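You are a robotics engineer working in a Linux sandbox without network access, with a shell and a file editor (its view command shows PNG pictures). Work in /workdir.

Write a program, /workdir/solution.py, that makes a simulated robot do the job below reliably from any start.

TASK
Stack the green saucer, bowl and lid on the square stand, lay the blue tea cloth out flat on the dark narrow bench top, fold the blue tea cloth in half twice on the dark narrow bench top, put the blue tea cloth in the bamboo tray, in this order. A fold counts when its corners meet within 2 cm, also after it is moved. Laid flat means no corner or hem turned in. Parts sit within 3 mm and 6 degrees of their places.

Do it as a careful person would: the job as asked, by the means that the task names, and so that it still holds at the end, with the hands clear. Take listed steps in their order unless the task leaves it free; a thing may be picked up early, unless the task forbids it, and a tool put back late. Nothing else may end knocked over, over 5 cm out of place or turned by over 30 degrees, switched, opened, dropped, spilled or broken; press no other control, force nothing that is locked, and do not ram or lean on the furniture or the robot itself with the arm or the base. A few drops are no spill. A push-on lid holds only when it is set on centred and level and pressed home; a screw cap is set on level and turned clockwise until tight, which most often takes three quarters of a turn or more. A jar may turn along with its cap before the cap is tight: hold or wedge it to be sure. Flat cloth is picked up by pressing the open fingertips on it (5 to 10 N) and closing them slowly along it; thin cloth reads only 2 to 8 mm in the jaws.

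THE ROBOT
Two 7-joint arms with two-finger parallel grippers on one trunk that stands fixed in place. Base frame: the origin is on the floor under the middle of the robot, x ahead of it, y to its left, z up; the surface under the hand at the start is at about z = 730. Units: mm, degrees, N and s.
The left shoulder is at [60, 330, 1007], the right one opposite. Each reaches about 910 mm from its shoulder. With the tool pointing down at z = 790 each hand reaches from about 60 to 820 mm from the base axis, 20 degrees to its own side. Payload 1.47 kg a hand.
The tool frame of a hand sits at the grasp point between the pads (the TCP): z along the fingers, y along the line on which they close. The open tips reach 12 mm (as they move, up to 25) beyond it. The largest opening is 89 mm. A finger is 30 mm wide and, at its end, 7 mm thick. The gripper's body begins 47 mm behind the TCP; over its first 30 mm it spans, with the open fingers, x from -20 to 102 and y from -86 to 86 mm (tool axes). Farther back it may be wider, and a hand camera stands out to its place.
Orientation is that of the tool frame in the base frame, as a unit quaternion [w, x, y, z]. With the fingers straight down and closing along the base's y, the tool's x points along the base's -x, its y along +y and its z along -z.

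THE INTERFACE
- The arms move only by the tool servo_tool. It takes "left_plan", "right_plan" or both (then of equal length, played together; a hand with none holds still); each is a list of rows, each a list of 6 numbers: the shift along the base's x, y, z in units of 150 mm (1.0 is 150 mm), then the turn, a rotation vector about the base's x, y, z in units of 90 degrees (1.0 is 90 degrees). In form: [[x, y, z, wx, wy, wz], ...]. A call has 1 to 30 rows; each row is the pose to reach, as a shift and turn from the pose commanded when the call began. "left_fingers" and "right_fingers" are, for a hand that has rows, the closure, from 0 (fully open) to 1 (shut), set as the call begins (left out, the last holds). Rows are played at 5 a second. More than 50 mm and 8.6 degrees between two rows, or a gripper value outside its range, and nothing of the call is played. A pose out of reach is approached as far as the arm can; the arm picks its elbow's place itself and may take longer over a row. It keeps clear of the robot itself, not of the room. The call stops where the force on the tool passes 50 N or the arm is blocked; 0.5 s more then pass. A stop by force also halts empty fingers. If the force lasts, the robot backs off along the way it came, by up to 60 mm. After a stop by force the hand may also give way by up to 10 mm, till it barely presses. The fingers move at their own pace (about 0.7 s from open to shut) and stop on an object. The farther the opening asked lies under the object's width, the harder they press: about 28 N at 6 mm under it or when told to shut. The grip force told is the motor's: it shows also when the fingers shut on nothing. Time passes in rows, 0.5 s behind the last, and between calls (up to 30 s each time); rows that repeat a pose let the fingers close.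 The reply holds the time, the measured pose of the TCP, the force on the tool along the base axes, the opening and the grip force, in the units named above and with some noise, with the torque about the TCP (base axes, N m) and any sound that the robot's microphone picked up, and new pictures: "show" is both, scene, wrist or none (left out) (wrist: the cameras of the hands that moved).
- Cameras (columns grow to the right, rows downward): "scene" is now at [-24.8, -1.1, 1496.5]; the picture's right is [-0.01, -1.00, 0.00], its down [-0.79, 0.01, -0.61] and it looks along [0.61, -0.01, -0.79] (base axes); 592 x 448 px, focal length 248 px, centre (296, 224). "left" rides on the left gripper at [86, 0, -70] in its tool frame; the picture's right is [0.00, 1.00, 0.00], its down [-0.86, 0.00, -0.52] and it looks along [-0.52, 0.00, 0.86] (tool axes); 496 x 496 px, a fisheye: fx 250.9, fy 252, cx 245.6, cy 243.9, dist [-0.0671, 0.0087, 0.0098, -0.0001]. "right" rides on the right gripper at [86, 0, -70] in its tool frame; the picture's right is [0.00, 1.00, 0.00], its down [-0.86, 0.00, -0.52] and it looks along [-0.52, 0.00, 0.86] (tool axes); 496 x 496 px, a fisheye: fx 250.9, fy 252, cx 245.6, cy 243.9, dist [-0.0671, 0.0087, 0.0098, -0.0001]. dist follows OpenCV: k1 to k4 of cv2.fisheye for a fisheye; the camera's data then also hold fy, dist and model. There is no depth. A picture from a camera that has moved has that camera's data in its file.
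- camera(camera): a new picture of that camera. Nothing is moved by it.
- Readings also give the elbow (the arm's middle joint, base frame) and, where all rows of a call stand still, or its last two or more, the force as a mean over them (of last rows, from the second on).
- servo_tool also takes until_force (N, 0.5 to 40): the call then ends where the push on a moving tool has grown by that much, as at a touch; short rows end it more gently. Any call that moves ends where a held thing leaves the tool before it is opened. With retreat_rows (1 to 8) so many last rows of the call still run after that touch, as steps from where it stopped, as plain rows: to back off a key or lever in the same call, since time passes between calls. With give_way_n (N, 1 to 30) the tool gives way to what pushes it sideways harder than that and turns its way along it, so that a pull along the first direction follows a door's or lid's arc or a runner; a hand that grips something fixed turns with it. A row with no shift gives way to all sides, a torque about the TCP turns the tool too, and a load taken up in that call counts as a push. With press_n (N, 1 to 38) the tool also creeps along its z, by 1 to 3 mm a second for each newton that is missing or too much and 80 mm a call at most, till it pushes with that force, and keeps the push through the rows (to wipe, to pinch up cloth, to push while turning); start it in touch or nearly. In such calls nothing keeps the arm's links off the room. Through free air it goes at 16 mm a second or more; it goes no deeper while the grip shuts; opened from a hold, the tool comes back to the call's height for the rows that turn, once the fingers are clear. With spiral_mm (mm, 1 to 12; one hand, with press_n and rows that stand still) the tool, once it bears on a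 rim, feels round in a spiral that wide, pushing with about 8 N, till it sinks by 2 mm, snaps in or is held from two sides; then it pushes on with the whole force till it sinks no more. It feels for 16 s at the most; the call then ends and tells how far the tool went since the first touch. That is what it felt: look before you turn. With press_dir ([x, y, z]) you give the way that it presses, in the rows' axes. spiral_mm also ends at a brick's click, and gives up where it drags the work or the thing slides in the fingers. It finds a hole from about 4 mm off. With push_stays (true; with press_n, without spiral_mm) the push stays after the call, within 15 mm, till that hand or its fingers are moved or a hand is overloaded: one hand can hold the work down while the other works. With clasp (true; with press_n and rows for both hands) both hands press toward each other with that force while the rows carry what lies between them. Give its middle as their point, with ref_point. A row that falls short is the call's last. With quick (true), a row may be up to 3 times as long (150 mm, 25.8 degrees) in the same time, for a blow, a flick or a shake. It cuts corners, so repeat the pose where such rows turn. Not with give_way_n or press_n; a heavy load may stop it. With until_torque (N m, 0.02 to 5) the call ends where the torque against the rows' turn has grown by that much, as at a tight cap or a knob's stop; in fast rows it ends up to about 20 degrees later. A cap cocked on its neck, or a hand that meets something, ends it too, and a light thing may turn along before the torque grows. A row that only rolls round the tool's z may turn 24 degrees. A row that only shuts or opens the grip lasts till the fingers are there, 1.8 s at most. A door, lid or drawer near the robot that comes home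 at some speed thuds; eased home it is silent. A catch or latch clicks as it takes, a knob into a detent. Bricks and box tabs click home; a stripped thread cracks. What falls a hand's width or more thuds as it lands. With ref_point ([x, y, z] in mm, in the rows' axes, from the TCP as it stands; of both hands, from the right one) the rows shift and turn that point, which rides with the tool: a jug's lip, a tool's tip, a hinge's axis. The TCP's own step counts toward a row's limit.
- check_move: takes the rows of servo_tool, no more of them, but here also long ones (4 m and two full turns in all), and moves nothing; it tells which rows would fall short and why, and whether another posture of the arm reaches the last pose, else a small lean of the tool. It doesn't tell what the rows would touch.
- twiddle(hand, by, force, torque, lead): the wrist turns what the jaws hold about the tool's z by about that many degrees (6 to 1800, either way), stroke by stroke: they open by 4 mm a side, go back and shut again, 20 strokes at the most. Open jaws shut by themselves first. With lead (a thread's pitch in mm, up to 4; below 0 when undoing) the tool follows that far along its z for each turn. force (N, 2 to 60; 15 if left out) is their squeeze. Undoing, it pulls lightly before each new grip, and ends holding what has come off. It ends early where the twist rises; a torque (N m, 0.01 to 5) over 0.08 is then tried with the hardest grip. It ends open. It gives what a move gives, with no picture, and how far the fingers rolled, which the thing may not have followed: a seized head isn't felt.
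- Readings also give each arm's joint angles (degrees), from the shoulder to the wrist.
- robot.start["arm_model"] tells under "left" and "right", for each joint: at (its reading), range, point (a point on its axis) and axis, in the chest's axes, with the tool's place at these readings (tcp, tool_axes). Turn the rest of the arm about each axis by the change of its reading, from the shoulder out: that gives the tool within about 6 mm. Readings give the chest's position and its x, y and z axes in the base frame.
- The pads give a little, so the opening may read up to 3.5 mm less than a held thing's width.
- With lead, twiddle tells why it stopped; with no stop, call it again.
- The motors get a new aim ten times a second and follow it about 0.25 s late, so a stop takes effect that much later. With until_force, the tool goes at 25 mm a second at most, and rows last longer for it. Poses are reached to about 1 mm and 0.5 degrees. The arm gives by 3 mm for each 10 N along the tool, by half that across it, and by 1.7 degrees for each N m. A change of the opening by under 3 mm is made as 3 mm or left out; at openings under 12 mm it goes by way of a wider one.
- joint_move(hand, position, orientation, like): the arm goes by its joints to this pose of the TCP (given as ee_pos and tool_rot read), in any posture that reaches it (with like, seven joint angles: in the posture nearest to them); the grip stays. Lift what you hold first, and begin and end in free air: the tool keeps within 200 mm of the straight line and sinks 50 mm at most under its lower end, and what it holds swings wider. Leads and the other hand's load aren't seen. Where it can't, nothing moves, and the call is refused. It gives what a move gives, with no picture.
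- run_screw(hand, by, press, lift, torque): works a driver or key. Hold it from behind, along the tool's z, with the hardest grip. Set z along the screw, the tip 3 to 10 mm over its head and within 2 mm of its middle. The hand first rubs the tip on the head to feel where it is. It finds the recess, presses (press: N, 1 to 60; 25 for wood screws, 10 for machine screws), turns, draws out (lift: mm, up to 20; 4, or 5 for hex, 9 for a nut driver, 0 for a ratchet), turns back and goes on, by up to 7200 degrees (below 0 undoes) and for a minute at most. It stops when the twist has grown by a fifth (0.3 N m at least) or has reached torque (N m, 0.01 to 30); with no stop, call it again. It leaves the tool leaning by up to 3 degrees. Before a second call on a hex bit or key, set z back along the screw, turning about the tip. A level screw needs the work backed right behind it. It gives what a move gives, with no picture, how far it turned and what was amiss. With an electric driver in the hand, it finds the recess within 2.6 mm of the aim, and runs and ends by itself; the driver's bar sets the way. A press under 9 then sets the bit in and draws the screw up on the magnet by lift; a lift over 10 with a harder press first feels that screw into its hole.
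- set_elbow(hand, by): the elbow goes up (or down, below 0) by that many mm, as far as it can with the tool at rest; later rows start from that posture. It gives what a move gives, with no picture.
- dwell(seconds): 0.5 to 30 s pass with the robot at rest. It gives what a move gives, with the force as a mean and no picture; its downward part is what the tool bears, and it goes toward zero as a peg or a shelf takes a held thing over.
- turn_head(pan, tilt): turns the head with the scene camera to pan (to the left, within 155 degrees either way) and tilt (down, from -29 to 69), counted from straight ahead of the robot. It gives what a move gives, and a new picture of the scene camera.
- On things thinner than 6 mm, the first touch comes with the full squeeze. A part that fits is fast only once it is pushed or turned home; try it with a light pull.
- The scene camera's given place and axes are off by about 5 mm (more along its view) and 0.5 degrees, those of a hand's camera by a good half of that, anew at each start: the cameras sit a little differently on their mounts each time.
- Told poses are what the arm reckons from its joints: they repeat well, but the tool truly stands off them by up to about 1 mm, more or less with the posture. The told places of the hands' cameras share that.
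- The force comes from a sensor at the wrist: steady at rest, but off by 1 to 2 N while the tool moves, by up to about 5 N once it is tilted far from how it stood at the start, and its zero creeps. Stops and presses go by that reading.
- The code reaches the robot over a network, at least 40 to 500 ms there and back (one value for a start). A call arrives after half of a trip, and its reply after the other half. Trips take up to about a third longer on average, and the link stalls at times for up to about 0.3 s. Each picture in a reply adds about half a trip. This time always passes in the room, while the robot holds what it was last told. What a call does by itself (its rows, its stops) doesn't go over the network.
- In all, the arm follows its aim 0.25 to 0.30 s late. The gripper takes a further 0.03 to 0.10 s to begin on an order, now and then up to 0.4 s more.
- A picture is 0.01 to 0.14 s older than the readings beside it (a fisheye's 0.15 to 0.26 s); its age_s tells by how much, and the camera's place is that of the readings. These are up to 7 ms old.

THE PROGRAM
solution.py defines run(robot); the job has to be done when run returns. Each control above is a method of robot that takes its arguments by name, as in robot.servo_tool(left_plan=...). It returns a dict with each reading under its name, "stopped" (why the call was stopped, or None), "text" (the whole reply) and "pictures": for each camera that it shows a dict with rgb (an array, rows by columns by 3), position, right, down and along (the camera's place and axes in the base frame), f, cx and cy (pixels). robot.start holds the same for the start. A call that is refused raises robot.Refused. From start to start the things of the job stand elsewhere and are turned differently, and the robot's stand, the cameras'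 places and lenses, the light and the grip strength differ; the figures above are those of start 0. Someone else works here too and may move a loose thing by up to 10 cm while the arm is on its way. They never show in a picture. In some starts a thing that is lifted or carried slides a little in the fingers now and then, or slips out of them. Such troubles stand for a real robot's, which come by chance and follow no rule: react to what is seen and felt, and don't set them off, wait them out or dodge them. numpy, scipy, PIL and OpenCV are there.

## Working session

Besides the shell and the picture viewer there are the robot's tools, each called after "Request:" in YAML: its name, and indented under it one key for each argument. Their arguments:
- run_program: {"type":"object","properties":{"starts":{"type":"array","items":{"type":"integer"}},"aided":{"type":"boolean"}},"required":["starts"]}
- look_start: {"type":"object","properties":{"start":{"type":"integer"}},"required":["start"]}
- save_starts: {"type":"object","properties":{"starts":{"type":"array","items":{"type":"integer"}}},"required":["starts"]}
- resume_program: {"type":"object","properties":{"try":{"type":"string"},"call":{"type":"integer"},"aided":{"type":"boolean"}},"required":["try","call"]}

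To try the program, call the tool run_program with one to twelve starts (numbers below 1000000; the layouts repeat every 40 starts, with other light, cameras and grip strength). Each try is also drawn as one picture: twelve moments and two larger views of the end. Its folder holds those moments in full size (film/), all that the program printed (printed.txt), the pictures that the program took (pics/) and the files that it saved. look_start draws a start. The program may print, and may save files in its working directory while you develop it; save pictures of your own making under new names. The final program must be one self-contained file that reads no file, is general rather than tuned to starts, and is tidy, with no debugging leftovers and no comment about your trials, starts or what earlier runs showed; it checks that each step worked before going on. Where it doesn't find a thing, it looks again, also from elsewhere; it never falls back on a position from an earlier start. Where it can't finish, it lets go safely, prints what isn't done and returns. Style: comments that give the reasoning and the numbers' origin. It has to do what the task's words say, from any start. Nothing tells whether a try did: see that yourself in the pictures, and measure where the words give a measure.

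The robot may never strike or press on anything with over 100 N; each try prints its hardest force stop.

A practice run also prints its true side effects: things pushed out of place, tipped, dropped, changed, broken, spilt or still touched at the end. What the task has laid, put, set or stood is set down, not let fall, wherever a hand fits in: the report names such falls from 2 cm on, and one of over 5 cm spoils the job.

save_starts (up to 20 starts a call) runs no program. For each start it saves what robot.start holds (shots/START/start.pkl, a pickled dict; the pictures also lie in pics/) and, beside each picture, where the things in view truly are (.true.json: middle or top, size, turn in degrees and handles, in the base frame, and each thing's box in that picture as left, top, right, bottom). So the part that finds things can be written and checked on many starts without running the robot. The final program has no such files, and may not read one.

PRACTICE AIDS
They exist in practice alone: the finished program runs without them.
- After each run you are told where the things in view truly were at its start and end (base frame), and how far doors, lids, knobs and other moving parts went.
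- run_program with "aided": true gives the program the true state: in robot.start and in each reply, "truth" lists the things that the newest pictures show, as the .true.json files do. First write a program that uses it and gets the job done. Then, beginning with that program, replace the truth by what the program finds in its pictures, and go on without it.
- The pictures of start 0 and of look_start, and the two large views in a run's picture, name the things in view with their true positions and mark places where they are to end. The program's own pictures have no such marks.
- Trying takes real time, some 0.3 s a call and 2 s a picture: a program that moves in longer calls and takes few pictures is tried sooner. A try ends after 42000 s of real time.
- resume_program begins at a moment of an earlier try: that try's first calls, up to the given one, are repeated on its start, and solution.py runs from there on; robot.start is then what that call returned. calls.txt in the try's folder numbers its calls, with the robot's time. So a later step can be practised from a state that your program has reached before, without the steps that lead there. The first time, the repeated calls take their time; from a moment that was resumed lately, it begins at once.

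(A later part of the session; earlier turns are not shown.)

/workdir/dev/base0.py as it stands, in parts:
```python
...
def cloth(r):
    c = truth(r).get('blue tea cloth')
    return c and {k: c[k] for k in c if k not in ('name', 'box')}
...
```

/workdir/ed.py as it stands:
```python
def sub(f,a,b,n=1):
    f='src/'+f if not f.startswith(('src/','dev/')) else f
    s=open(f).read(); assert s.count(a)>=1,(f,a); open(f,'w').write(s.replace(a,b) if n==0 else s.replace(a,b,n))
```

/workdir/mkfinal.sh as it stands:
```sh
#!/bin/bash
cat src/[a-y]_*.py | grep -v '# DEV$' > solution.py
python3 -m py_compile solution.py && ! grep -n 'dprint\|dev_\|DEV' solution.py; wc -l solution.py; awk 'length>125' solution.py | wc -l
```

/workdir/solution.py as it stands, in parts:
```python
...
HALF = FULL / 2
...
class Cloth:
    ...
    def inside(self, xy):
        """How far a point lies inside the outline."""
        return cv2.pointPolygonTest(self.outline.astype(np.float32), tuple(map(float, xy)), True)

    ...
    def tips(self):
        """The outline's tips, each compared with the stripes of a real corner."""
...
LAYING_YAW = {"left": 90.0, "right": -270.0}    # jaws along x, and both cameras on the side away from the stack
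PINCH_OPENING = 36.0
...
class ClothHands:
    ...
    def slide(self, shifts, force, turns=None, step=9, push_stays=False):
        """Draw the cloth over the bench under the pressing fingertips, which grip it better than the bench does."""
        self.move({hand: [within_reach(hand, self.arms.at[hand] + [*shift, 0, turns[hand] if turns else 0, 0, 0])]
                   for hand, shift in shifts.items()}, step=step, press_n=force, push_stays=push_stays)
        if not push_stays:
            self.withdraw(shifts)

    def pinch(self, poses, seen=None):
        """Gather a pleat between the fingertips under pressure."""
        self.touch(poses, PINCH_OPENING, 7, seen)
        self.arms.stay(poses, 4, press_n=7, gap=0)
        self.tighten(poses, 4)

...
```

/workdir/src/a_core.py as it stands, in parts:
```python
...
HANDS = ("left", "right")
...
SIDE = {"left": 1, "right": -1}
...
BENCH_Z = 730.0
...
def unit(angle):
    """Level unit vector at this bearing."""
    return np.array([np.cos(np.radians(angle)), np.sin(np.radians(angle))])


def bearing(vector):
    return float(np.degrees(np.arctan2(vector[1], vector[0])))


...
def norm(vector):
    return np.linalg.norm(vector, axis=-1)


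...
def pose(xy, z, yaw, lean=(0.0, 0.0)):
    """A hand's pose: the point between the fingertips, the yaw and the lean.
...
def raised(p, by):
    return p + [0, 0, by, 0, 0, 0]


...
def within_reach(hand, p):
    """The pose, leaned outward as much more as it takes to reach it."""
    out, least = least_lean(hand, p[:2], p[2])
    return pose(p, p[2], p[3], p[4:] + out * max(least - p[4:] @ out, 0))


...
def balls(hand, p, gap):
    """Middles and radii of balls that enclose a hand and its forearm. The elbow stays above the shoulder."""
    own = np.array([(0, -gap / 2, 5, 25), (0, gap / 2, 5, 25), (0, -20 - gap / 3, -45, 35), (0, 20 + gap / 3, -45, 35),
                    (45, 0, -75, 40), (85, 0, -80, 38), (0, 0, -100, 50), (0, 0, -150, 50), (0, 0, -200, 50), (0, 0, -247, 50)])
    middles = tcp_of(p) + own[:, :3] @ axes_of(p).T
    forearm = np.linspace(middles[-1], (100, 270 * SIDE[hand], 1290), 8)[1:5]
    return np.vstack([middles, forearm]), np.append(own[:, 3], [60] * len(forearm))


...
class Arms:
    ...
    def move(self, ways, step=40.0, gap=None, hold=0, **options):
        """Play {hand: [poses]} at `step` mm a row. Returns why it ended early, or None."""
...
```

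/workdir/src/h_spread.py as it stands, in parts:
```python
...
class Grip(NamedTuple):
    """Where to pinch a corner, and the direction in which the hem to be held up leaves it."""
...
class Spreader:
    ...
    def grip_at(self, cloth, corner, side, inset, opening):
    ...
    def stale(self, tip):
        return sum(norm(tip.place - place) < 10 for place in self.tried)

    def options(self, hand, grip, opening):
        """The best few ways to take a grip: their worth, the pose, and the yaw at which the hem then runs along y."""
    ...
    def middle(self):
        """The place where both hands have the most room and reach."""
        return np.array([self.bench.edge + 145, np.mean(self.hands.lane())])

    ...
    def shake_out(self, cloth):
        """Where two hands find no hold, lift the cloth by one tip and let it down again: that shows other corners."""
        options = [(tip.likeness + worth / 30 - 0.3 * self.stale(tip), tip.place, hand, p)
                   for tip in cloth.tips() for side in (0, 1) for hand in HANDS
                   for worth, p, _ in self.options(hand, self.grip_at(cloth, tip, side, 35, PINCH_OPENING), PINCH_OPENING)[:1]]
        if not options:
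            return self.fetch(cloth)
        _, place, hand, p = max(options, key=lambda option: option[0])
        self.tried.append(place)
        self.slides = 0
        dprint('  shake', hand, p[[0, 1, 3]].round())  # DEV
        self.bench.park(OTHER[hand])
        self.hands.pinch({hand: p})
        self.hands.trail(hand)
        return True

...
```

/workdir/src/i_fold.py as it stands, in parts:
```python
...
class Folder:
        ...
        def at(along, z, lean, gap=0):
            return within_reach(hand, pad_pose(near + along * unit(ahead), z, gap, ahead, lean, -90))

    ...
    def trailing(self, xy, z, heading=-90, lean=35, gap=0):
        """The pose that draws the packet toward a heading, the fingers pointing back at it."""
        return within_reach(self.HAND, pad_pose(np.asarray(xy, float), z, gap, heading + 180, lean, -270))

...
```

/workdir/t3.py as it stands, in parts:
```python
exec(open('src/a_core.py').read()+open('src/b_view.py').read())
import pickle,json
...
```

```bash
cd /workdir && awk 'length>125 {print FILENAME": "FNR": "length}' solution.py; cat src/b_view.py src/c_find.py
```

```text
solution.py: 108: 128
solution.py: 1292: 130
solution.py: 1379: 130
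solution.py: 1515: 127
solution.py: 1632: 126
solution.py: 1638: 128
solution.py: 1657: 126
solution.py: 1700: 128
solution.py: 1748: 134


# ---------------------------------------------------------------- pictures

def tints(rgb):
    """Brightness, ln(R/G) and ln(B/G). Shade and exposure hardly change the two ratios."""
    r, g, b = np.moveaxis(np.log(cv2.GaussianBlur(rgb, (0, 0), 1.0) + 4), -1, 0)
    return (r + g + b) / 3, r - g, b - g


def at_height(xy, z):
    xy = np.asarray(xy, float)
    return np.concatenate([xy, np.broadcast_to(np.asarray(z, float)[..., None], xy.shape[:-1] + (1,))], -1)


def grid(centre, half, step):
    """Points in rows along x and columns along y."""
    ticks = np.arange(-round(half / step), round(half / step) + 1) * step
    return np.stack(np.meshgrid(centre[0] + ticks, centre[1] + ticks, indexing="ij"), -1)


class View:
    """One picture of a hand's camera, with the place it was taken from.

    `offset` is how far the camera sits off its told place, along its own axes.
    """

    def __init__(self, picture, offset=(0.0, 0.0, 0.0)):
        self.picture = picture
        self.axes = np.array([picture["right"], picture["down"], picture["along"]], float)
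        self.place = np.array(picture["position"], float) + np.asarray(offset) @ self.axes
        # The gripper's white body fills the foot of the picture and shows the colour cast.
        rgb = np.asarray(picture["rgb"], np.float32)
        white = np.median(rgb[440:470, 200:300].reshape(-1, 3), axis=0)
        self.rgb = rgb * (white.mean() / white)
        self.light, self.red, self.blue = tints(self.rgb)
        self.warm, self.yellow = self.red - self.blue, self.light - 2 * self.blue   # high for all wood; for bamboo
        # Edges as complex numbers: twice the normal's direction, and a size that levels off toward 1.
        # Wood's grain is mostly in the brightness, so a change of hue counts for more.
        slopes = [np.dot([1j, 1], np.stack(np.gradient(c), 1)) for c in (self.light, 2.5 * self.red, 2.5 * self.blue)]
        size = np.sqrt(sum(np.abs(s) ** 2 for s in slopes)) + 1e-6
        self.edges = sum(s ** 2 for s in slopes) / (size * (size + 0.06))

    def project(self, points):
        """Pixels (column, row) of base-frame points, by OpenCV's fisheye model."""
        pic = self.picture
        ray = (np.asarray(points, float) - self.place) @ self.axes.T
        across = np.maximum(norm(ray[..., :2]), 1e-9)
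        angle = np.arctan2(across, ray[..., 2])
        bent = np.minimum(angle, 1.3)   # the polynomial means nothing outside the picture
        scale = angle * np.polyval([*pic["dist"][::-1], 1.0], bent ** 2) / across
        return np.stack([pic["cx"] + pic["f"] * ray[..., 0] * scale, pic["cy"] + pic["fy"] * ray[..., 1] * scale], -1)

    def sample(self, image, points):
        pixels = self.project(points)
        return ndimage.map_coordinates(image, [pixels[..., 1], pixels[..., 0]], order=1)

    def sees(self, points):
        """Whether points lie within the lens's circle and above row 280, where the fingers begin."""
        pixels = self.project(points)
        return (norm(pixels - 246) < 262) & (pixels.min(-1) > 1) & (pixels[..., 0] < 494) & (pixels[..., 1] < 280)

    def support(self, outline, places):
        """How well an outline runs along the picture's edges, from -1 to 1, at each of these places."""
        points, tangents = outline
        points = np.asarray(places, float)[..., None, :] + points
        pixels = self.project(points)
        along = (self.project(points + tangents) - pixels) @ [1, 1j]
        edges = ndimage.map_coordinates(self.edges, [pixels[..., 1], pixels[..., 0]], order=1)
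        return -np.real(edges * np.conj(along / np.abs(along)) ** 2).mean(-1)

    def fit(self, outline, near, within, depth=0.0):
        """The best place for an outline `within` so far of `near` (and `depth` in height), and its support."""
        step = max(norm(near - self.place) / 160, 1.1)    # a pixel and a half: finer than an edge is wide
        places = np.vstack([at_height(grid(near, within, step).reshape(-1, 2), near[2] + dz)
                            for dz in np.linspace(-depth, depth, 2 * int(depth / step) + 1)])
        best = places[np.argmax(self.support(outline, places))]
        free = np.eye(3)[:3 if depth else 2]
        shift, support = climb(lambda s: self.support(outline, best + s @ free), np.full(len(free), step))
        return best + shift @ free, support

    def fit_tilted(self, outline, near):
        """Like `fit`, for a thing that may be tilted about its outline's middle: place, degrees of tilt, support."""
        middle = outline[0].mean(axis=0)

        def turned(tilt):
            turn = Rotation.from_rotvec([*tilt, 0], degrees=True)
            return turn.apply(outline[0] - middle) + middle, turn.apply(outline[1])

        best = near, 0.0, -1.0
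        for tilt in [np.zeros(2), *(10 * unit(np.arange(0, 360, 60)).T)]:
            place = self.fit(turned(tilt), near, 10, depth=6)[0]
            change, support = climb(lambda c: self.support(turned(tilt + c[3:]), place + c[:3]), [1, 1, 1, 3, 3])
            if support > best[2] and abs(place[2] + change[2] - near[2]) < 12:
                best = place + change[:3], norm(tilt + change[3:]), support
            if support > 0.63:      # as good as a true fit gets
                break
        return best


def climb(score, steps):
    """The change of some parameters, from zero, that gives the nearest peak of a score; and that peak."""
    simplex = np.vstack([np.zeros(len(steps)), np.diag(steps)])
    found = minimize(lambda change: -score(change), simplex[0], method="Nelder-Mead",
                     options={"initial_simplex": simplex, "xatol": 0.03, "fatol": 1e-4})
    return found.x, -found.fun


def circle(radius, z):
    """An outline: its points and their tangents."""
    angles = np.arange(0, 360, 6)
    return at_height(radius * unit(angles).T, z), at_height(unit(angles + 90).T, 0)


def square(width, yaw, z):
    sides = np.repeat(yaw + np.arange(0, 360, 90), 30)
    along = np.tile(np.linspace(-0.42, 0.42, 30), 4)    # short of the corners, which may be rounded
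    return at_height(width * (unit(sides) / 2 + along * unit(sides + 90)).T, z), at_height(unit(sides + 90).T, 0)


def joined(*outlines):
    return tuple(np.concatenate(column) for column in zip(*outlines))


# ---------------------------------------------------------------- finding the rigid things

class Part(NamedTuple):
    """A round part. Heights count from its foot."""
    name: str
    rings: tuple        # (radius, height) of the circles that show from above, the widest first
    height: float
    red: tuple          # range of its glaze's ln(R/G); the bench has about +0.2
    grip_height: float  # of the TCP: the pads on the rim or the knob, the fingertips off the seat
    grip_width: float
    seat: float         # of its foot above the bench, once it is stacked
    lip: float          # seen aslant in the fingers, its thick lip makes it look this much too far away

    @property
    def radius(self):
        return self.rings[0][0]

    @property
    def outline(self):
        return joined(*(circle(*ring) for ring in self.rings))


PARTS = (Part("green saucer", ((40.2, 18.5), (34.3, 18.5), (18.2, 10)), 19, (-0.7, -0.33), 23.5, 80, 9, 0.9),
         Part("bowl", ((36.2, 47), (27.3, 39.5)), 47, (-0.32, -0.08), 40, 72, 14, 1.8),
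         Part("lid", ((30.2, 2), (9, 24.5)), 26, (-0.55, -0.2), 42, 18, 54, 0.4))
STAND_WIDTH, STAND_HEIGHT, RECESS_RADIUS = 120.0, 14.0, 24.0
TRAY_WIDTH, TRAY_INSIDE, TRAY_HEIGHT = 190.0, 180.0, 18.0


class Square(NamedTuple):
    """Where the stand or the tray is: the middle of its foot, and its yaw."""
    place: np.ndarray
    yaw: float


def stand_outline(yaw):
    return joined(square(STAND_WIDTH, yaw, STAND_HEIGHT), circle(RECESS_RADIUS, STAND_HEIGHT))


def tray_outline(yaw):
    """Both edges of the rim: either one alone would be mistaken for the other."""
    return joined(square(TRAY_WIDTH, yaw, TRAY_HEIGHT), square(TRAY_INSIDE, yaw, TRAY_HEIGHT))


def find_wall(view):
    """The x at which the bench's brown ends at the grey wall, or None."""
    xs = np.arange(50.0, 1200.0)
    points = np.stack(np.meshgrid(xs, view.place[1] + np.arange(-80, 81, 4), [BENCH_Z], indexing="ij"), -1)
    brown = np.cumsum((view.sample(view.warm, points) > 0.15).mean(axis=(1, 2)))
    ends = np.arange(int(BENCH_DEPTH), len(xs) - 30)
    before = (brown[ends] - brown[ends - int(BENCH_DEPTH)]) / BENCH_DEPTH
    behind = (brown[ends + 30] - brown[ends]) / 30
    best = np.argmax(before - behind)
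    return xs[ends[best]] if before[best] - behind[best] > 0.45 else None


def find_edge(view, near):
    """The x of the bench's front edge, seen from above the bench wherever nothing lies across it; else `near`."""
    xs = near + np.arange(-25, 25, 0.5)
    points = at_height(np.stack(np.meshgrid(xs, view.place[1] + np.arange(-150, 151, 3), indexing="ij"), -1), BENCH_Z)
    warm = view.sample(view.warm, points)
    bare = view.sees(points).all(0) & (warm[-16:].min(0) > 0.15) & (np.abs(warm[:16]).max(0) < 0.15)
    if bare.sum() < 10:
        return near
    profile = warm[:, bare].mean(1)
    return xs[np.argmax(profile > (profile[:16].mean() + profile[-16:].mean()) / 2)]


def bench_points(view, wall, z, step):
    """A grid at height z under the camera, and which of its points are over the bench and in view."""
    points = at_height(grid((wall - BENCH_DEPTH / 2, view.place[1]), 320, step), z)
    return points, view.sees(points) & (np.abs(points[..., 0] - wall + BENCH_DEPTH / 2) < BENCH_DEPTH / 2)


def blobs(mask, points, least, most):
    """The points of each patch whose area lies in this range."""
    cell = (points[1, 0, 0] - points[0, 0, 0]) ** 2
    labels, count = ndimage.label(ndimage.binary_fill_holes(ndimage.binary_opening(mask)))
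    areas = np.bincount(labels.ravel()) * cell
    return [points[labels == i] for i in range(1, count + 1) if least < areas[i] < most]


def fit_square(view, outline_at, near, yaws, within):
    """The best Square near a place, of these yaws and then refined, and its support."""
    places = at_height(grid(near, within, 1.5).reshape(-1, 2), BENCH_Z)
    supports = np.array([view.support(outline_at(yaw), places) for yaw in yaws])
    yaw, place = (values[i] for values, i in zip((yaws, places), np.unravel_index(supports.argmax(), supports.shape)))
    change, support = climb(lambda c: view.support(outline_at(yaw + c[2]), place + [c[0], c[1], 0]), [1.0, 1.0, 1.0])
    return Square(place + [change[0], change[1], 0], yaw + change[2]), support


def find_stand(view, wall):
    """The stand's wood is much like the bench's, so it is found by its recess and then by its sides."""
    points, free = bench_points(view, wall, BENCH_Z, 2.0)
    free &= view.sample(view.warm, points + [0, 0, STAND_HEIGHT]) > 0.3
    rings = np.zeros(free.shape)
    rings[free] = view.support(tuple(part[::2] for part in circle(RECESS_RADIUS, STAND_HEIGHT)), points[free])
    peaks = np.flatnonzero((rings == ndimage.maximum_filter(rings, 15)) & (rings > 0.12))
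    fits = [fit_square(view, stand_outline, points.reshape(-1, 3)[i], np.arange(0, 90, 2.0), 1.5)
            for i in peaks[np.argsort(-rings.flat[peaks])[:4]]]
    return best_of(fits, 0.3)


def find_tray(view, wall):
    """The tray is a square patch of wood that is much brighter and yellower than the bench."""
    points, free = bench_points(view, wall, BENCH_Z + TRAY_HEIGHT, 2.0)
    yellow = view.sample(view.yellow, points)
    fits = []
    for patch in blobs(free & (yellow > np.percentile(yellow[free], 30) + 0.4), points, 12000, 45000):
        centre, _, yaw = cv2.minAreaRect(patch[:, :2].astype(np.float32))
        fits.append(fit_square(view, tray_outline, centre, yaw + np.arange(-2, 2.1), 6))
    return best_of(fits, 0.45)


def shows_tray(view, tray):
    """Whether a picture from within the tray has its far and left rims to within 10 mm of their places."""
    inner, outer = (square(TRAY_WIDTH + margin, tray.yaw, TRAY_HEIGHT)[0] for margin in (-20, 20))
    contrast = np.subtract(*(view.sample(view.yellow, points + tray.place) for points in (inner, outer)))
    return all(np.percentile(contrast[side], 25) > 0.2 for side in (outer[:, :2] > TRAY_WIDTH / 2).T)


def glazed(view, part, place):
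    """Whether the part's green is seen at this place."""
    inside = place + np.vstack([circle(share * part.radius, part.rings[0][1])[0] for share in (0.5, 0.7)])
    return view.sees(inside).all() and part.red[0] < np.median(view.sample(view.red, inside)) < part.red[1]


def find_part(view, wall, part, stand):
    """Where a part's foot is, or None: on the bench, or else on the stand, where it may sit askew."""
    points, free = bench_points(view, wall, BENCH_Z + part.rings[0][1], 2.0)
    green = free & (view.sample(view.red, points) < -0.02) & (view.sample(view.blue, points) < 0.02)
    area = np.pi * part.radius ** 2
    fits = [view.fit(part.outline, np.append(patch.mean(0)[:2], BENCH_Z), 16)
            for patch in blobs(green, points, 0.35 * area, 1.7 * area)]
    # A part's own outline has a support of 0.63 or more, and that of another part seldom over 0.55.
    found = best_of([fit for fit in fits if glazed(view, part, fit[0]) and norm(fit[0] - stand) > 70], 0.55)
    if found is None:
        starts = (view.fit(part.outline, stand + [0, 0, z], 60)[0] for z in (part.seat, STAND_HEIGHT))
        fits = [view.fit_tilted(part.outline, start)[::2] for start in starts]
        found = best_of([fit for fit in fits if glazed(view, part, fit[0]) and fit[0][2] > BENCH_Z + 3], 0.55)
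    return found


def best_of(fits, least):
    found, support = max(fits, key=lambda fit: fit[1], default=(None, 0))
    return found if support > least else None
```

```bash
cd /workdir && awk 'length>125 {print FNR": "$0}' solution.py; awk 'length>120' solution.py | wc -l; cat src/f_stack.py
```

```text
108:                     (45, 0, -75, 40), (85, 0, -80, 38), (0, 0, -100, 50), (0, 0, -150, 50), (0, 0, -200, 50), (0, 0, -247, 50)])
1292:         return Grip(max(places, key=lambda place: min(4, *(cloth.inside(place + way * opening / 2 * inward) for way in (-1, 1)))),
1379:         self.hands.slide({hand: centre + SIDE[hand] * (length / 2 - self.ALONG - 2) * along - p[:2] for hand, p in poses.items()},
1515:                    for worth, p, _ in self.options(hand, self.grip_at(cloth, tip, side, 35, PINCH_OPENING), PINCH_OPENING)[:1]]
1632:         poses = {hand: within_reach(hand, pose(end - SIDE[hand] * 20 * unit(across), BENCH_Z, LAYING_YAW[hand] + across - 90))
1638:                                                    BENCH_Z + HALF + 30, LAYING_YAW[hand]))] for hand in HANDS}, step=20, hold=1)
1657:         """How far a folded cloth reaches over the front edge, if it lies as wanted. Else shoves it there and returns None."""
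1700:         hands.move({hand: [at(along, z, lean, wide) for along, z in ((under, below), (under + 2, 2), (overhang + 8, closing))]},
1748:         way = [self.trailing((edge + x, y), z, 0, lean) for x, z, lean in ((-35, 165, 15), (-35, 80, 15), (30, 50, 25), (90, 42, 25))]
26


# ---------------------------------------------------------------- stacking

class Stacker:
    """Stacks the parts with the left hand, on whose side they stand."""

    HAND = "left"
    CENTRED = 2.4       # of the 3 mm allowed; the rest is left for the measurement's error
    LEVEL = 4.0         # of the 6 degrees allowed
    PAST = 68.0         # with the TCP so far past the stand's middle, the camera sees it beside the held part

    def __init__(self, bench):
        self.bench = bench
        self.arms = bench.arms
        self.stacked = []
        self.in_hand = None     # the held part's foot in the tool frame
        self.grip = None        # the pose at which it was gripped

    def holds(self, part):
        return abs(self.arms.gap(self.HAND) - part.grip_width) < 4.5

    @staticmethod
    def gripping(part, place, yaw, lean):
        """The pose at which the hand holds a part whose foot is at `place`."""
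        p = pose(place, place[2] + part.grip_height, yaw, lean)
        p[:3] += TIP * axes_of(p)[:, 2]
        return p

    def carrying(self, foot, yaw):
        """The pose that brings the held part's foot to this place. Only want of reach tilts it."""
        turn = yaw - self.grip[3]
        lean = self.grip[4:] @ [unit(turn), unit(turn + 90)]
        p = within_reach(self.HAND, pose(foot, foot[2], yaw, lean))
        p[:3] += foot - (tcp_of(p) + axes_of(p) @ self.in_hand)
        return p

    def pick_up(self, part):
        """Grip the part where it is seen from just above. Returns whether it is held."""
        bench, arms, hand = self.bench, self.arms, self.HAND
        place, opening = bench.parts[part], min(part.grip_width + 22, MAX_GAP)
        # The part stays level only if the hand keeps its lean, so lean enough for both ends of the way.
        lean = max((lean_to_reach(hand, p[:2], 790) for p in (place, bench.stand.place)), key=norm)
        # A lean about the line of the jaws keeps them at one height.
        liked = bearing(lean) + 15 if norm(lean) > 2 else 90
        yaw = bench.best_yaw(hand, lambda yaw: [self.gripping(part, place, yaw, lean)], liked, gap=opening, ignore=part)
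        bench.travel(hand, raised(self.gripping(part, place, yaw, lean), 75), gap=opening)
        view = bench.picture(hand)
        seen, support = view.fit(part.outline, place, 12)
        if support < 0.6:
            seen, _, support = view.fit_tilted(part.outline, place)
        dev_pick(part, seen, support)  # DEV
        if support < 0.5:
            return False
        bench.parts[part] = seen
        self.grip = self.gripping(part, seen, yaw, lean)
        self.in_hand = (seen - tcp_of(self.grip)) @ axes_of(self.grip)
        # It may be moved while the hand comes down, and a finger on its rim would tip it unfelt. So look again
        # with the fingertips 7 mm over it, and once more before the jaws shut.
        for rise in (part.height + 7 + TIP - short_by(opening) - part.grip_height, 0):
            if arms.go(hand, raised(self.grip, rise), step=10, hold=1, until_force=8):
                break
            now, _, support = bench.picture(hand).fit_tilted(part.outline, seen)
            dev_last(part, rise, now - seen, support)  # DEV
            if support < 0.4 or norm((now - seen)[:2]) > 8:
                break
        else:
            # 6 mm under its width is the full grip; shut further, empty fingers would grow down into the bench.
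            arms.stay([hand], 4, gap=max(part.grip_width - 9, 12))
            if self.holds(part):
                return True
        self.let_go(part)
        return False

    def open(self, part):
        self.arms.stay([self.HAND], 4, gap=min(part.grip_width + 22, MAX_GAP))

    def let_go(self, part):
        self.open(part)
        self.arms.go(self.HAND, within_reach(self.HAND, raised(self.arms.at[self.HAND], 60)))

    def clearance(self, part, start, end):
        """The lowest height of the held part's foot that clears all that stands along a way."""
        way = np.linspace(start[:2], end[:2], 30)
        things = [(self.bench.stand.place, STAND_WIDTH / np.sqrt(2), STAND_HEIGHT)] + [
            (place, other.radius, other.height) for other, place in self.bench.parts.items() if other is not part]
        return 12 + max([BENCH_Z] + [place[2] + height for place, radius, height in things
                                     if norm(way - place[:2]).min() < radius + part.radius + 30])

    def carry(self, part, xy, liked):
        """Bring the held part over a place, as low as each leg of the way allows: if it slips, it falls little."""
        bench, hand = self.bench, self.HAND
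        start = self.arms.at[hand][:2]
        z = self.clearance(part, xy, xy)
        yaw = bench.best_yaw(hand, lambda yaw: [self.carrying(np.append(xy, z), yaw)], liked,
                             gap=part.grip_width, ignore=part)
        way = np.linspace(start, xy, 20)
        last_low = [p for p in way[1:] if self.clearance(part, start, p) < z - 20][-1:]
        for p in last_low:
            target = self.carrying(np.append(p, self.clearance(part, start, p)), self.arms.at[hand][3])
            if bench.room(hand, target, part.grip_width, part) > 10:
                bench.travel(hand, target, z=target[2], step=25)
        if self.holds(part):
            z = self.clearance(part, self.arms.at[hand], xy)
            target = self.carrying(np.append(xy, z), yaw)
            bench.travel(hand, target, z=target[2], step=25)
        return z, yaw

    def lower(self, part, foot, yaw):
        """Lower the held part until it touches. Returns how far above `foot` that was."""
        self.arms.go(self.HAND, self.carrying(foot + [0, 0, 11], yaw), step=20, hold=1)
        self.arms.go(self.HAND, self.carrying(foot - [0, 0, 8], yaw), step=1.2, until_force=3)
        self.bench.parts[part] = foot
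        return self.arms.at[self.HAND][2] - self.carrying(foot, yaw)[2]

    def put_aside(self, part, place):
        if self.holds(part):
            self.lower(part, place, self.carry(part, place[:2], self.arms.at[self.HAND][3])[1])

    def sees_stand(self, view):
        """Whether the stand is about where it was; notes its exact place."""
        stand = self.bench.stand
        place, support = view.fit(square(STAND_WIDTH, stand.yaw, STAND_HEIGHT), stand.place, 9)
        if support > 0.25 and not self.stacked:
            # The bare recess is a sharper mark than the sides.
            place = max((place, support), view.fit(stand_outline(stand.yaw), place, 2), key=lambda fit: fit[1])[0]
        dev_stand(place, support)  # DEV
        if support > 0.25:
            self.follow_stand(Square(place, stand.yaw))
        return support > 0.25

    def follow_stand(self, stand):
        for part in self.stacked:
            self.bench.parts[part] = self.bench.parts[part] + stand.place - self.bench.stand.place
        self.bench.stand = stand

    def locate_stand(self):
        """Find the stand anew. Once its recess is covered, the topmost part leads to it."""
        bench = self.bench

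        def find(view):
            if not self.stacked:
                return find_stand(view, bench.wall)
            top = self.stacked[-1]
            place, support = view.fit(top.outline, bench.stand.place + [0, 0, top.seat], 115)
            sides = fit_square(view, lambda yaw: square(STAND_WIDTH, yaw, STAND_HEIGHT), place, np.arange(0, 90, 2.0), 3)
            return best_of([sides], 0.25) if support > 0.5 else None

        self.follow_stand(bench.search(self.HAND, "stand", find, bench.stand.place))

    def under(self):
        """The places on which the next part has to be centred: the stand and the part below."""
        return [self.bench.stand.place] + [self.bench.parts[part] for part in self.stacked[-1:]]

    def set_down(self, part, spare_place):
        """Put the held part on its seat. Returns whether it sank into it."""
        bench, arms, hand = self.bench, self.arms, self.HAND
        for _ in range(3):
            z, yaw = self.carry(part, bench.stand.place[:2] + self.PAST * unit(90), 90)
            if not self.holds(part):
                return False
            view = bench.picture(hand)
            if self.sees_stand(view):
                break
            self.locate_stand()
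        else:
            raise Failed("the stand could not be made out from close by")

        # The part may have slid in the fingers. Measured in one picture with its seat, the camera's errors cancel.
        now = arms.measured(hand)
        foot, tilt, support = view.fit_tilted(part.outline, tcp_of(now) + axes_of(now) @ self.in_hand)
        dev_hand(part, foot, tilt, support, yaw, (foot - tcp_of(now)) @ axes_of(now) - self.in_hand)  # DEV
        if support > 0.45:
            self.in_hand = (foot - tcp_of(now)) @ axes_of(now) + [part.lip, 0, 0]
            if tilt > self.LEVEL + 1:
                # The grip keeps a tilt; on the bare bench the part rights itself.
                self.put_aside(part, spare_place)
                return False

        seat = np.append(np.mean(self.under(), axis=0)[:2], BENCH_Z + part.seat)
        arms.go(hand, self.carrying(np.append(seat[:2], z), yaw), step=20)
        if not self.holds(part):
            return False
        high = self.lower(part, seat, yaw)
        dprint('   down %.1f' % high)  # DEV
        if high < 3:
            return True
        # It bears on the rim of its 5 mm deep recess, which has 1.5 mm of play: circle lightly till it drops in.
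        radii = np.concatenate([np.linspace(1, 3, 12), np.linspace(3, 0, 6)])
        arms.go(hand, *[arms.at[hand] + [*(r * unit(60 * i)), 0, 0, 0, 0] for i, r in enumerate(radii)], press_n=2.5)
        self.open(part)
        bench.parts[part], tilt, support = bench.picture(hand).fit_tilted(part.outline, seat)
        dprint('   tilt %.1f %.2f' % (tilt, support))  # DEV
        return support > 0.4 and tilt < self.LEVEL

    def centred(self, part, within=CENTRED):
        """Whether the part sits in the middle, seen from straight above where heights don't distort."""
        bench = self.bench
        view = bench.look(self.HAND, bench.stand.place, 850, 90, ahead=0)
        if not self.sees_stand(view):
            return False
        place, support = view.fit(part.outline, bench.stand.place + [0, 0, part.seat], 8)
        dprint('   check', np.round(place - bench.stand.place, 1), round(support, 2))  # DEV
        bench.parts[part] = place
        return support > 0.5 and all(norm((place - other)[:2]) < within for other in self.under())

    def stack(self, part):
        bench, spare_place = self.bench, None
        for _ in range(8):
            if self.pick_up(part):
                if spare_place is None:
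                    spare_place = np.append(bench.parts[part][:2], BENCH_Z)
                try:
                    seated = self.set_down(part, spare_place)
                except Failed:
                    self.put_aside(part, spare_place)
                    raise
                finally:
                    self.let_go(part)
                if seated and self.centred(part):
                    self.stacked.append(part)
                    return
            bench.parts[part] = bench.search_part(part)
        raise Failed(f"the {part.name} could not be centred on the stand")

    def push_heading(self, wanted):
        """The way square to the stand's side that is best to push on, and the nearest way to `wanted` that it can go.

        It doesn't turn as long as the push through its middle passes between the two fingertips.
        """
        square_on = wanted + wrap(self.bench.stand.yaw - wanted, 90)
        return square_on, square_on + np.clip(wanted - square_on, -25, 25)

    def push_stand(self, goal):
        """Slide the stand with its stack to a place. Returns whether it got there."""
        bench, arms, hand, gap = self.bench, self.arms, self.HAND, 85
        for _ in range(3):
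            way = goal - bench.stand.place[:2]
            if norm(way) < 15:
                break
            yaw, heading = self.push_heading(bearing(way) % 360)
            touching = bench.stand.place[:2] - (STAND_WIDTH / 2 + 15) * unit(yaw)     # 15: half a finger's width
            ends = touching - 8 * unit(yaw), touching, touching + (way @ unit(heading)) * unit(heading)
            lean = max((lean_to_reach(hand, xy) for xy in ends), key=norm)
            start, *stops = (pose(xy, BENCH_Z + 5 - short_by(gap), yaw, lean) for xy in ends)
            if not (bench.travel(hand, raised(start, 30), gap=gap) or arms.go(hand, start, step=5, until_force=5)):
                arms.go(hand, *stops, step=5, until_force=15)
            self.follow_stand(Square(bench.stand.place + [*(arms.at[hand][:2] - touching), 0], yaw))
            back = arms.at[hand] - [*(10 * unit(yaw)), 0, 0, 0, 0]
            arms.go(hand, back, within_reach(hand, raised(back, 130)), step=20)
            self.locate_stand()
            dprint('   pushed', (bench.stand.place[:2] - goal).round(), round(bench.stand.yaw % 90))  # DEV
        return norm(goal - bench.stand.place[:2]) < 25

    def make_room(self, by):
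        """Move the stand away from the tray; if it can't go straight, rather toward the bench's middle."""
        place = self.bench.stand.place[:2]
        heading = self.push_heading(90 + 10 * np.sign(place[0] - self.bench.edge - BENCH_DEPTH / 2))[1]
        self.push_stand(place + by * unit(heading) / unit(heading)[1])
```

```bash
cd /workdir && python3 - <<'E'
from ed import sub
sub('a_core.py','''    own = np.array([(0, -gap / 2, 5, 25), (0, gap / 2, 5, 25), (0, -20 - gap / 3, -45, 35), (0, 20 + gap / 3, -45, 35),
                    (45, 0, -75, 40), (85, 0, -80, 38), (0, 0, -100, 50), (0, 0, -150, 50), (0, 0, -200, 50), (0, 0, -247, 50)])''',
'''    own = np.array([(0, -gap / 2, 5, 25), (0, gap / 2, 5, 25),                                # fingertips
                    (0, -20 - gap / 3, -45, 35), (0, 20 + gap / 3, -45, 35),                  # knuckles
                    (45, 0, -75, 40), (85, 0, -80, 38),                                       # camera
                    (0, 0, -100, 50), (0, 0, -150, 50), (0, 0, -200, 50), (0, 0, -247, 50)])  # wrist''')
sub('h_spread.py','''        return Grip(max(places, key=lambda place: min(4, *(cloth.inside(place + way * opening / 2 * inward) for way in (-1, 1)))),
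                    bearing(hem))''','''        jaw = opening / 2 * inward
        return Grip(max(places, key=lambda xy: min(4, cloth.inside(xy - jaw), cloth.inside(xy + jaw))), bearing(hem))''')
sub('h_spread.py','''        self.hands.slide({hand: centre + SIDE[hand] * (length / 2 - self.ALONG - 2) * along - p[:2] for hand, p in poses.items()},
''','''        half = (length / 2 - self.ALONG - 2) * along
        self.hands.slide({hand: centre + SIDE[hand] * half - p[:2] for hand, p in poses.items()},
''')
sub('h_spread.py','''        options = [(tip.likeness + worth / 30 - 0.3 * self.stale(tip), tip.place, hand, p)
                   for tip in cloth.tips() for side in (0, 1) for hand in HANDS
                   for worth, p, _ in self.options(hand, self.grip_at(cloth, tip, side, 35, PINCH_OPENING), PINCH_OPENING)[:1]]
''','''        options = []
        for tip, side, hand in product(cloth.tips(), (0, 1), HANDS):
            worth, p, _ = self.options(hand, self.grip_at(cloth, tip, side, 35, PINCH_OPENING), PINCH_OPENING)[0]
            options.append((tip.likeness + worth / 30 - 0.3 * self.stale(tip), tip.place, hand, p))
''')
sub('i_fold.py','''        poses = {hand: within_reach(hand, pose(end - SIDE[hand] * 20 * unit(across), BENCH_Z, LAYING_YAW[hand] + across - 90))
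                 for hand, end in ends.items()}
        span, lane = norm((poses["left"] - poses["right"])[:2]), np.mean(hands.lane())
        hands.pinch(poses, cloth)
        hands.move({hand: [raised(self.arms.at[hand], 100),
                           within_reach(hand, pose((cloth.middle[0] - 30, lane + SIDE[hand] * (span / 2 - 1)),
                                                   BENCH_Z + HALF + 30, LAYING_YAW[hand]))] for hand in HANDS}, step=20, hold=1)
''','''        grips = {hand: end - SIDE[hand] * 20 * unit(across) for hand, end in ends.items()}
        hands.pinch({hand: within_reach(hand, pose(grips[hand], BENCH_Z, LAYING_YAW[hand] + across - 90))
                     for hand in HANDS}, cloth)
        span, lane = norm(grips["left"] - grips["right"]), np.mean(hands.lane())
        lifted = {hand: within_reach(hand, pose((cloth.middle[0] - 30, lane + SIDE[hand] * (span / 2 - 1)),
                                                BENCH_Z + HALF + 30, LAYING_YAW[hand])) for hand in HANDS}
        hands.move({hand: [raised(self.arms.at[hand], 100), lifted[hand]] for hand in HANDS}, step=20, hold=1)
''')
sub('i_fold.py','''"""How far a folded cloth reaches over the front edge, if it lies as wanted. Else shoves it there and returns None."""''',
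'''"""How far a folded cloth overhangs the front edge, if it lies as wanted. Else None, after shoving it there."""''')
sub('i_fold.py','''        hands.move({hand: [at(along, z, lean, wide) for along, z in ((under, below), (under + 2, 2), (overhang + 8, closing))]},
                   step=6, hold=1)
''','''        scoop = (under, below), (under + 2, 2), (overhang + 8, closing)
        hands.move({hand: [at(along, z, lean, wide) for along, z in scoop]}, step=6, hold=1)
''')
sub('i_fold.py','''        way = [self.trailing((edge + x, y), z, 0, lean) for x, z, lean in ((-35, 165, 15), (-35, 80, 15), (30, 50, 25), (90, 42, 25))]
''','''        way = [self.trailing((edge + x, y), z, 0, lean)
               for x, z, lean in ((-35, 165, 15), (-35, 80, 15), (30, 50, 25), (90, 42, 25))]
''')
E
./mkfinal.sh; awk 'length>120 {print FNR": "length}' solution.py | tr '\n' ' '; python3 -m pyflakes solution.py 2>&1 | head; cp solution.py cand_088.py
```

```text
1858 solution.py
0
186: 124 226: 123 584: 122 601: 121 976: 121 1122: 122 1176: 121 1231: 124 1350: 125 1364: 125 1386: 125 1452: 121 1475: 122 1652: 125 1677: 121 1783: 121 1788: 122 
python3.13: No module named pyflakes
```

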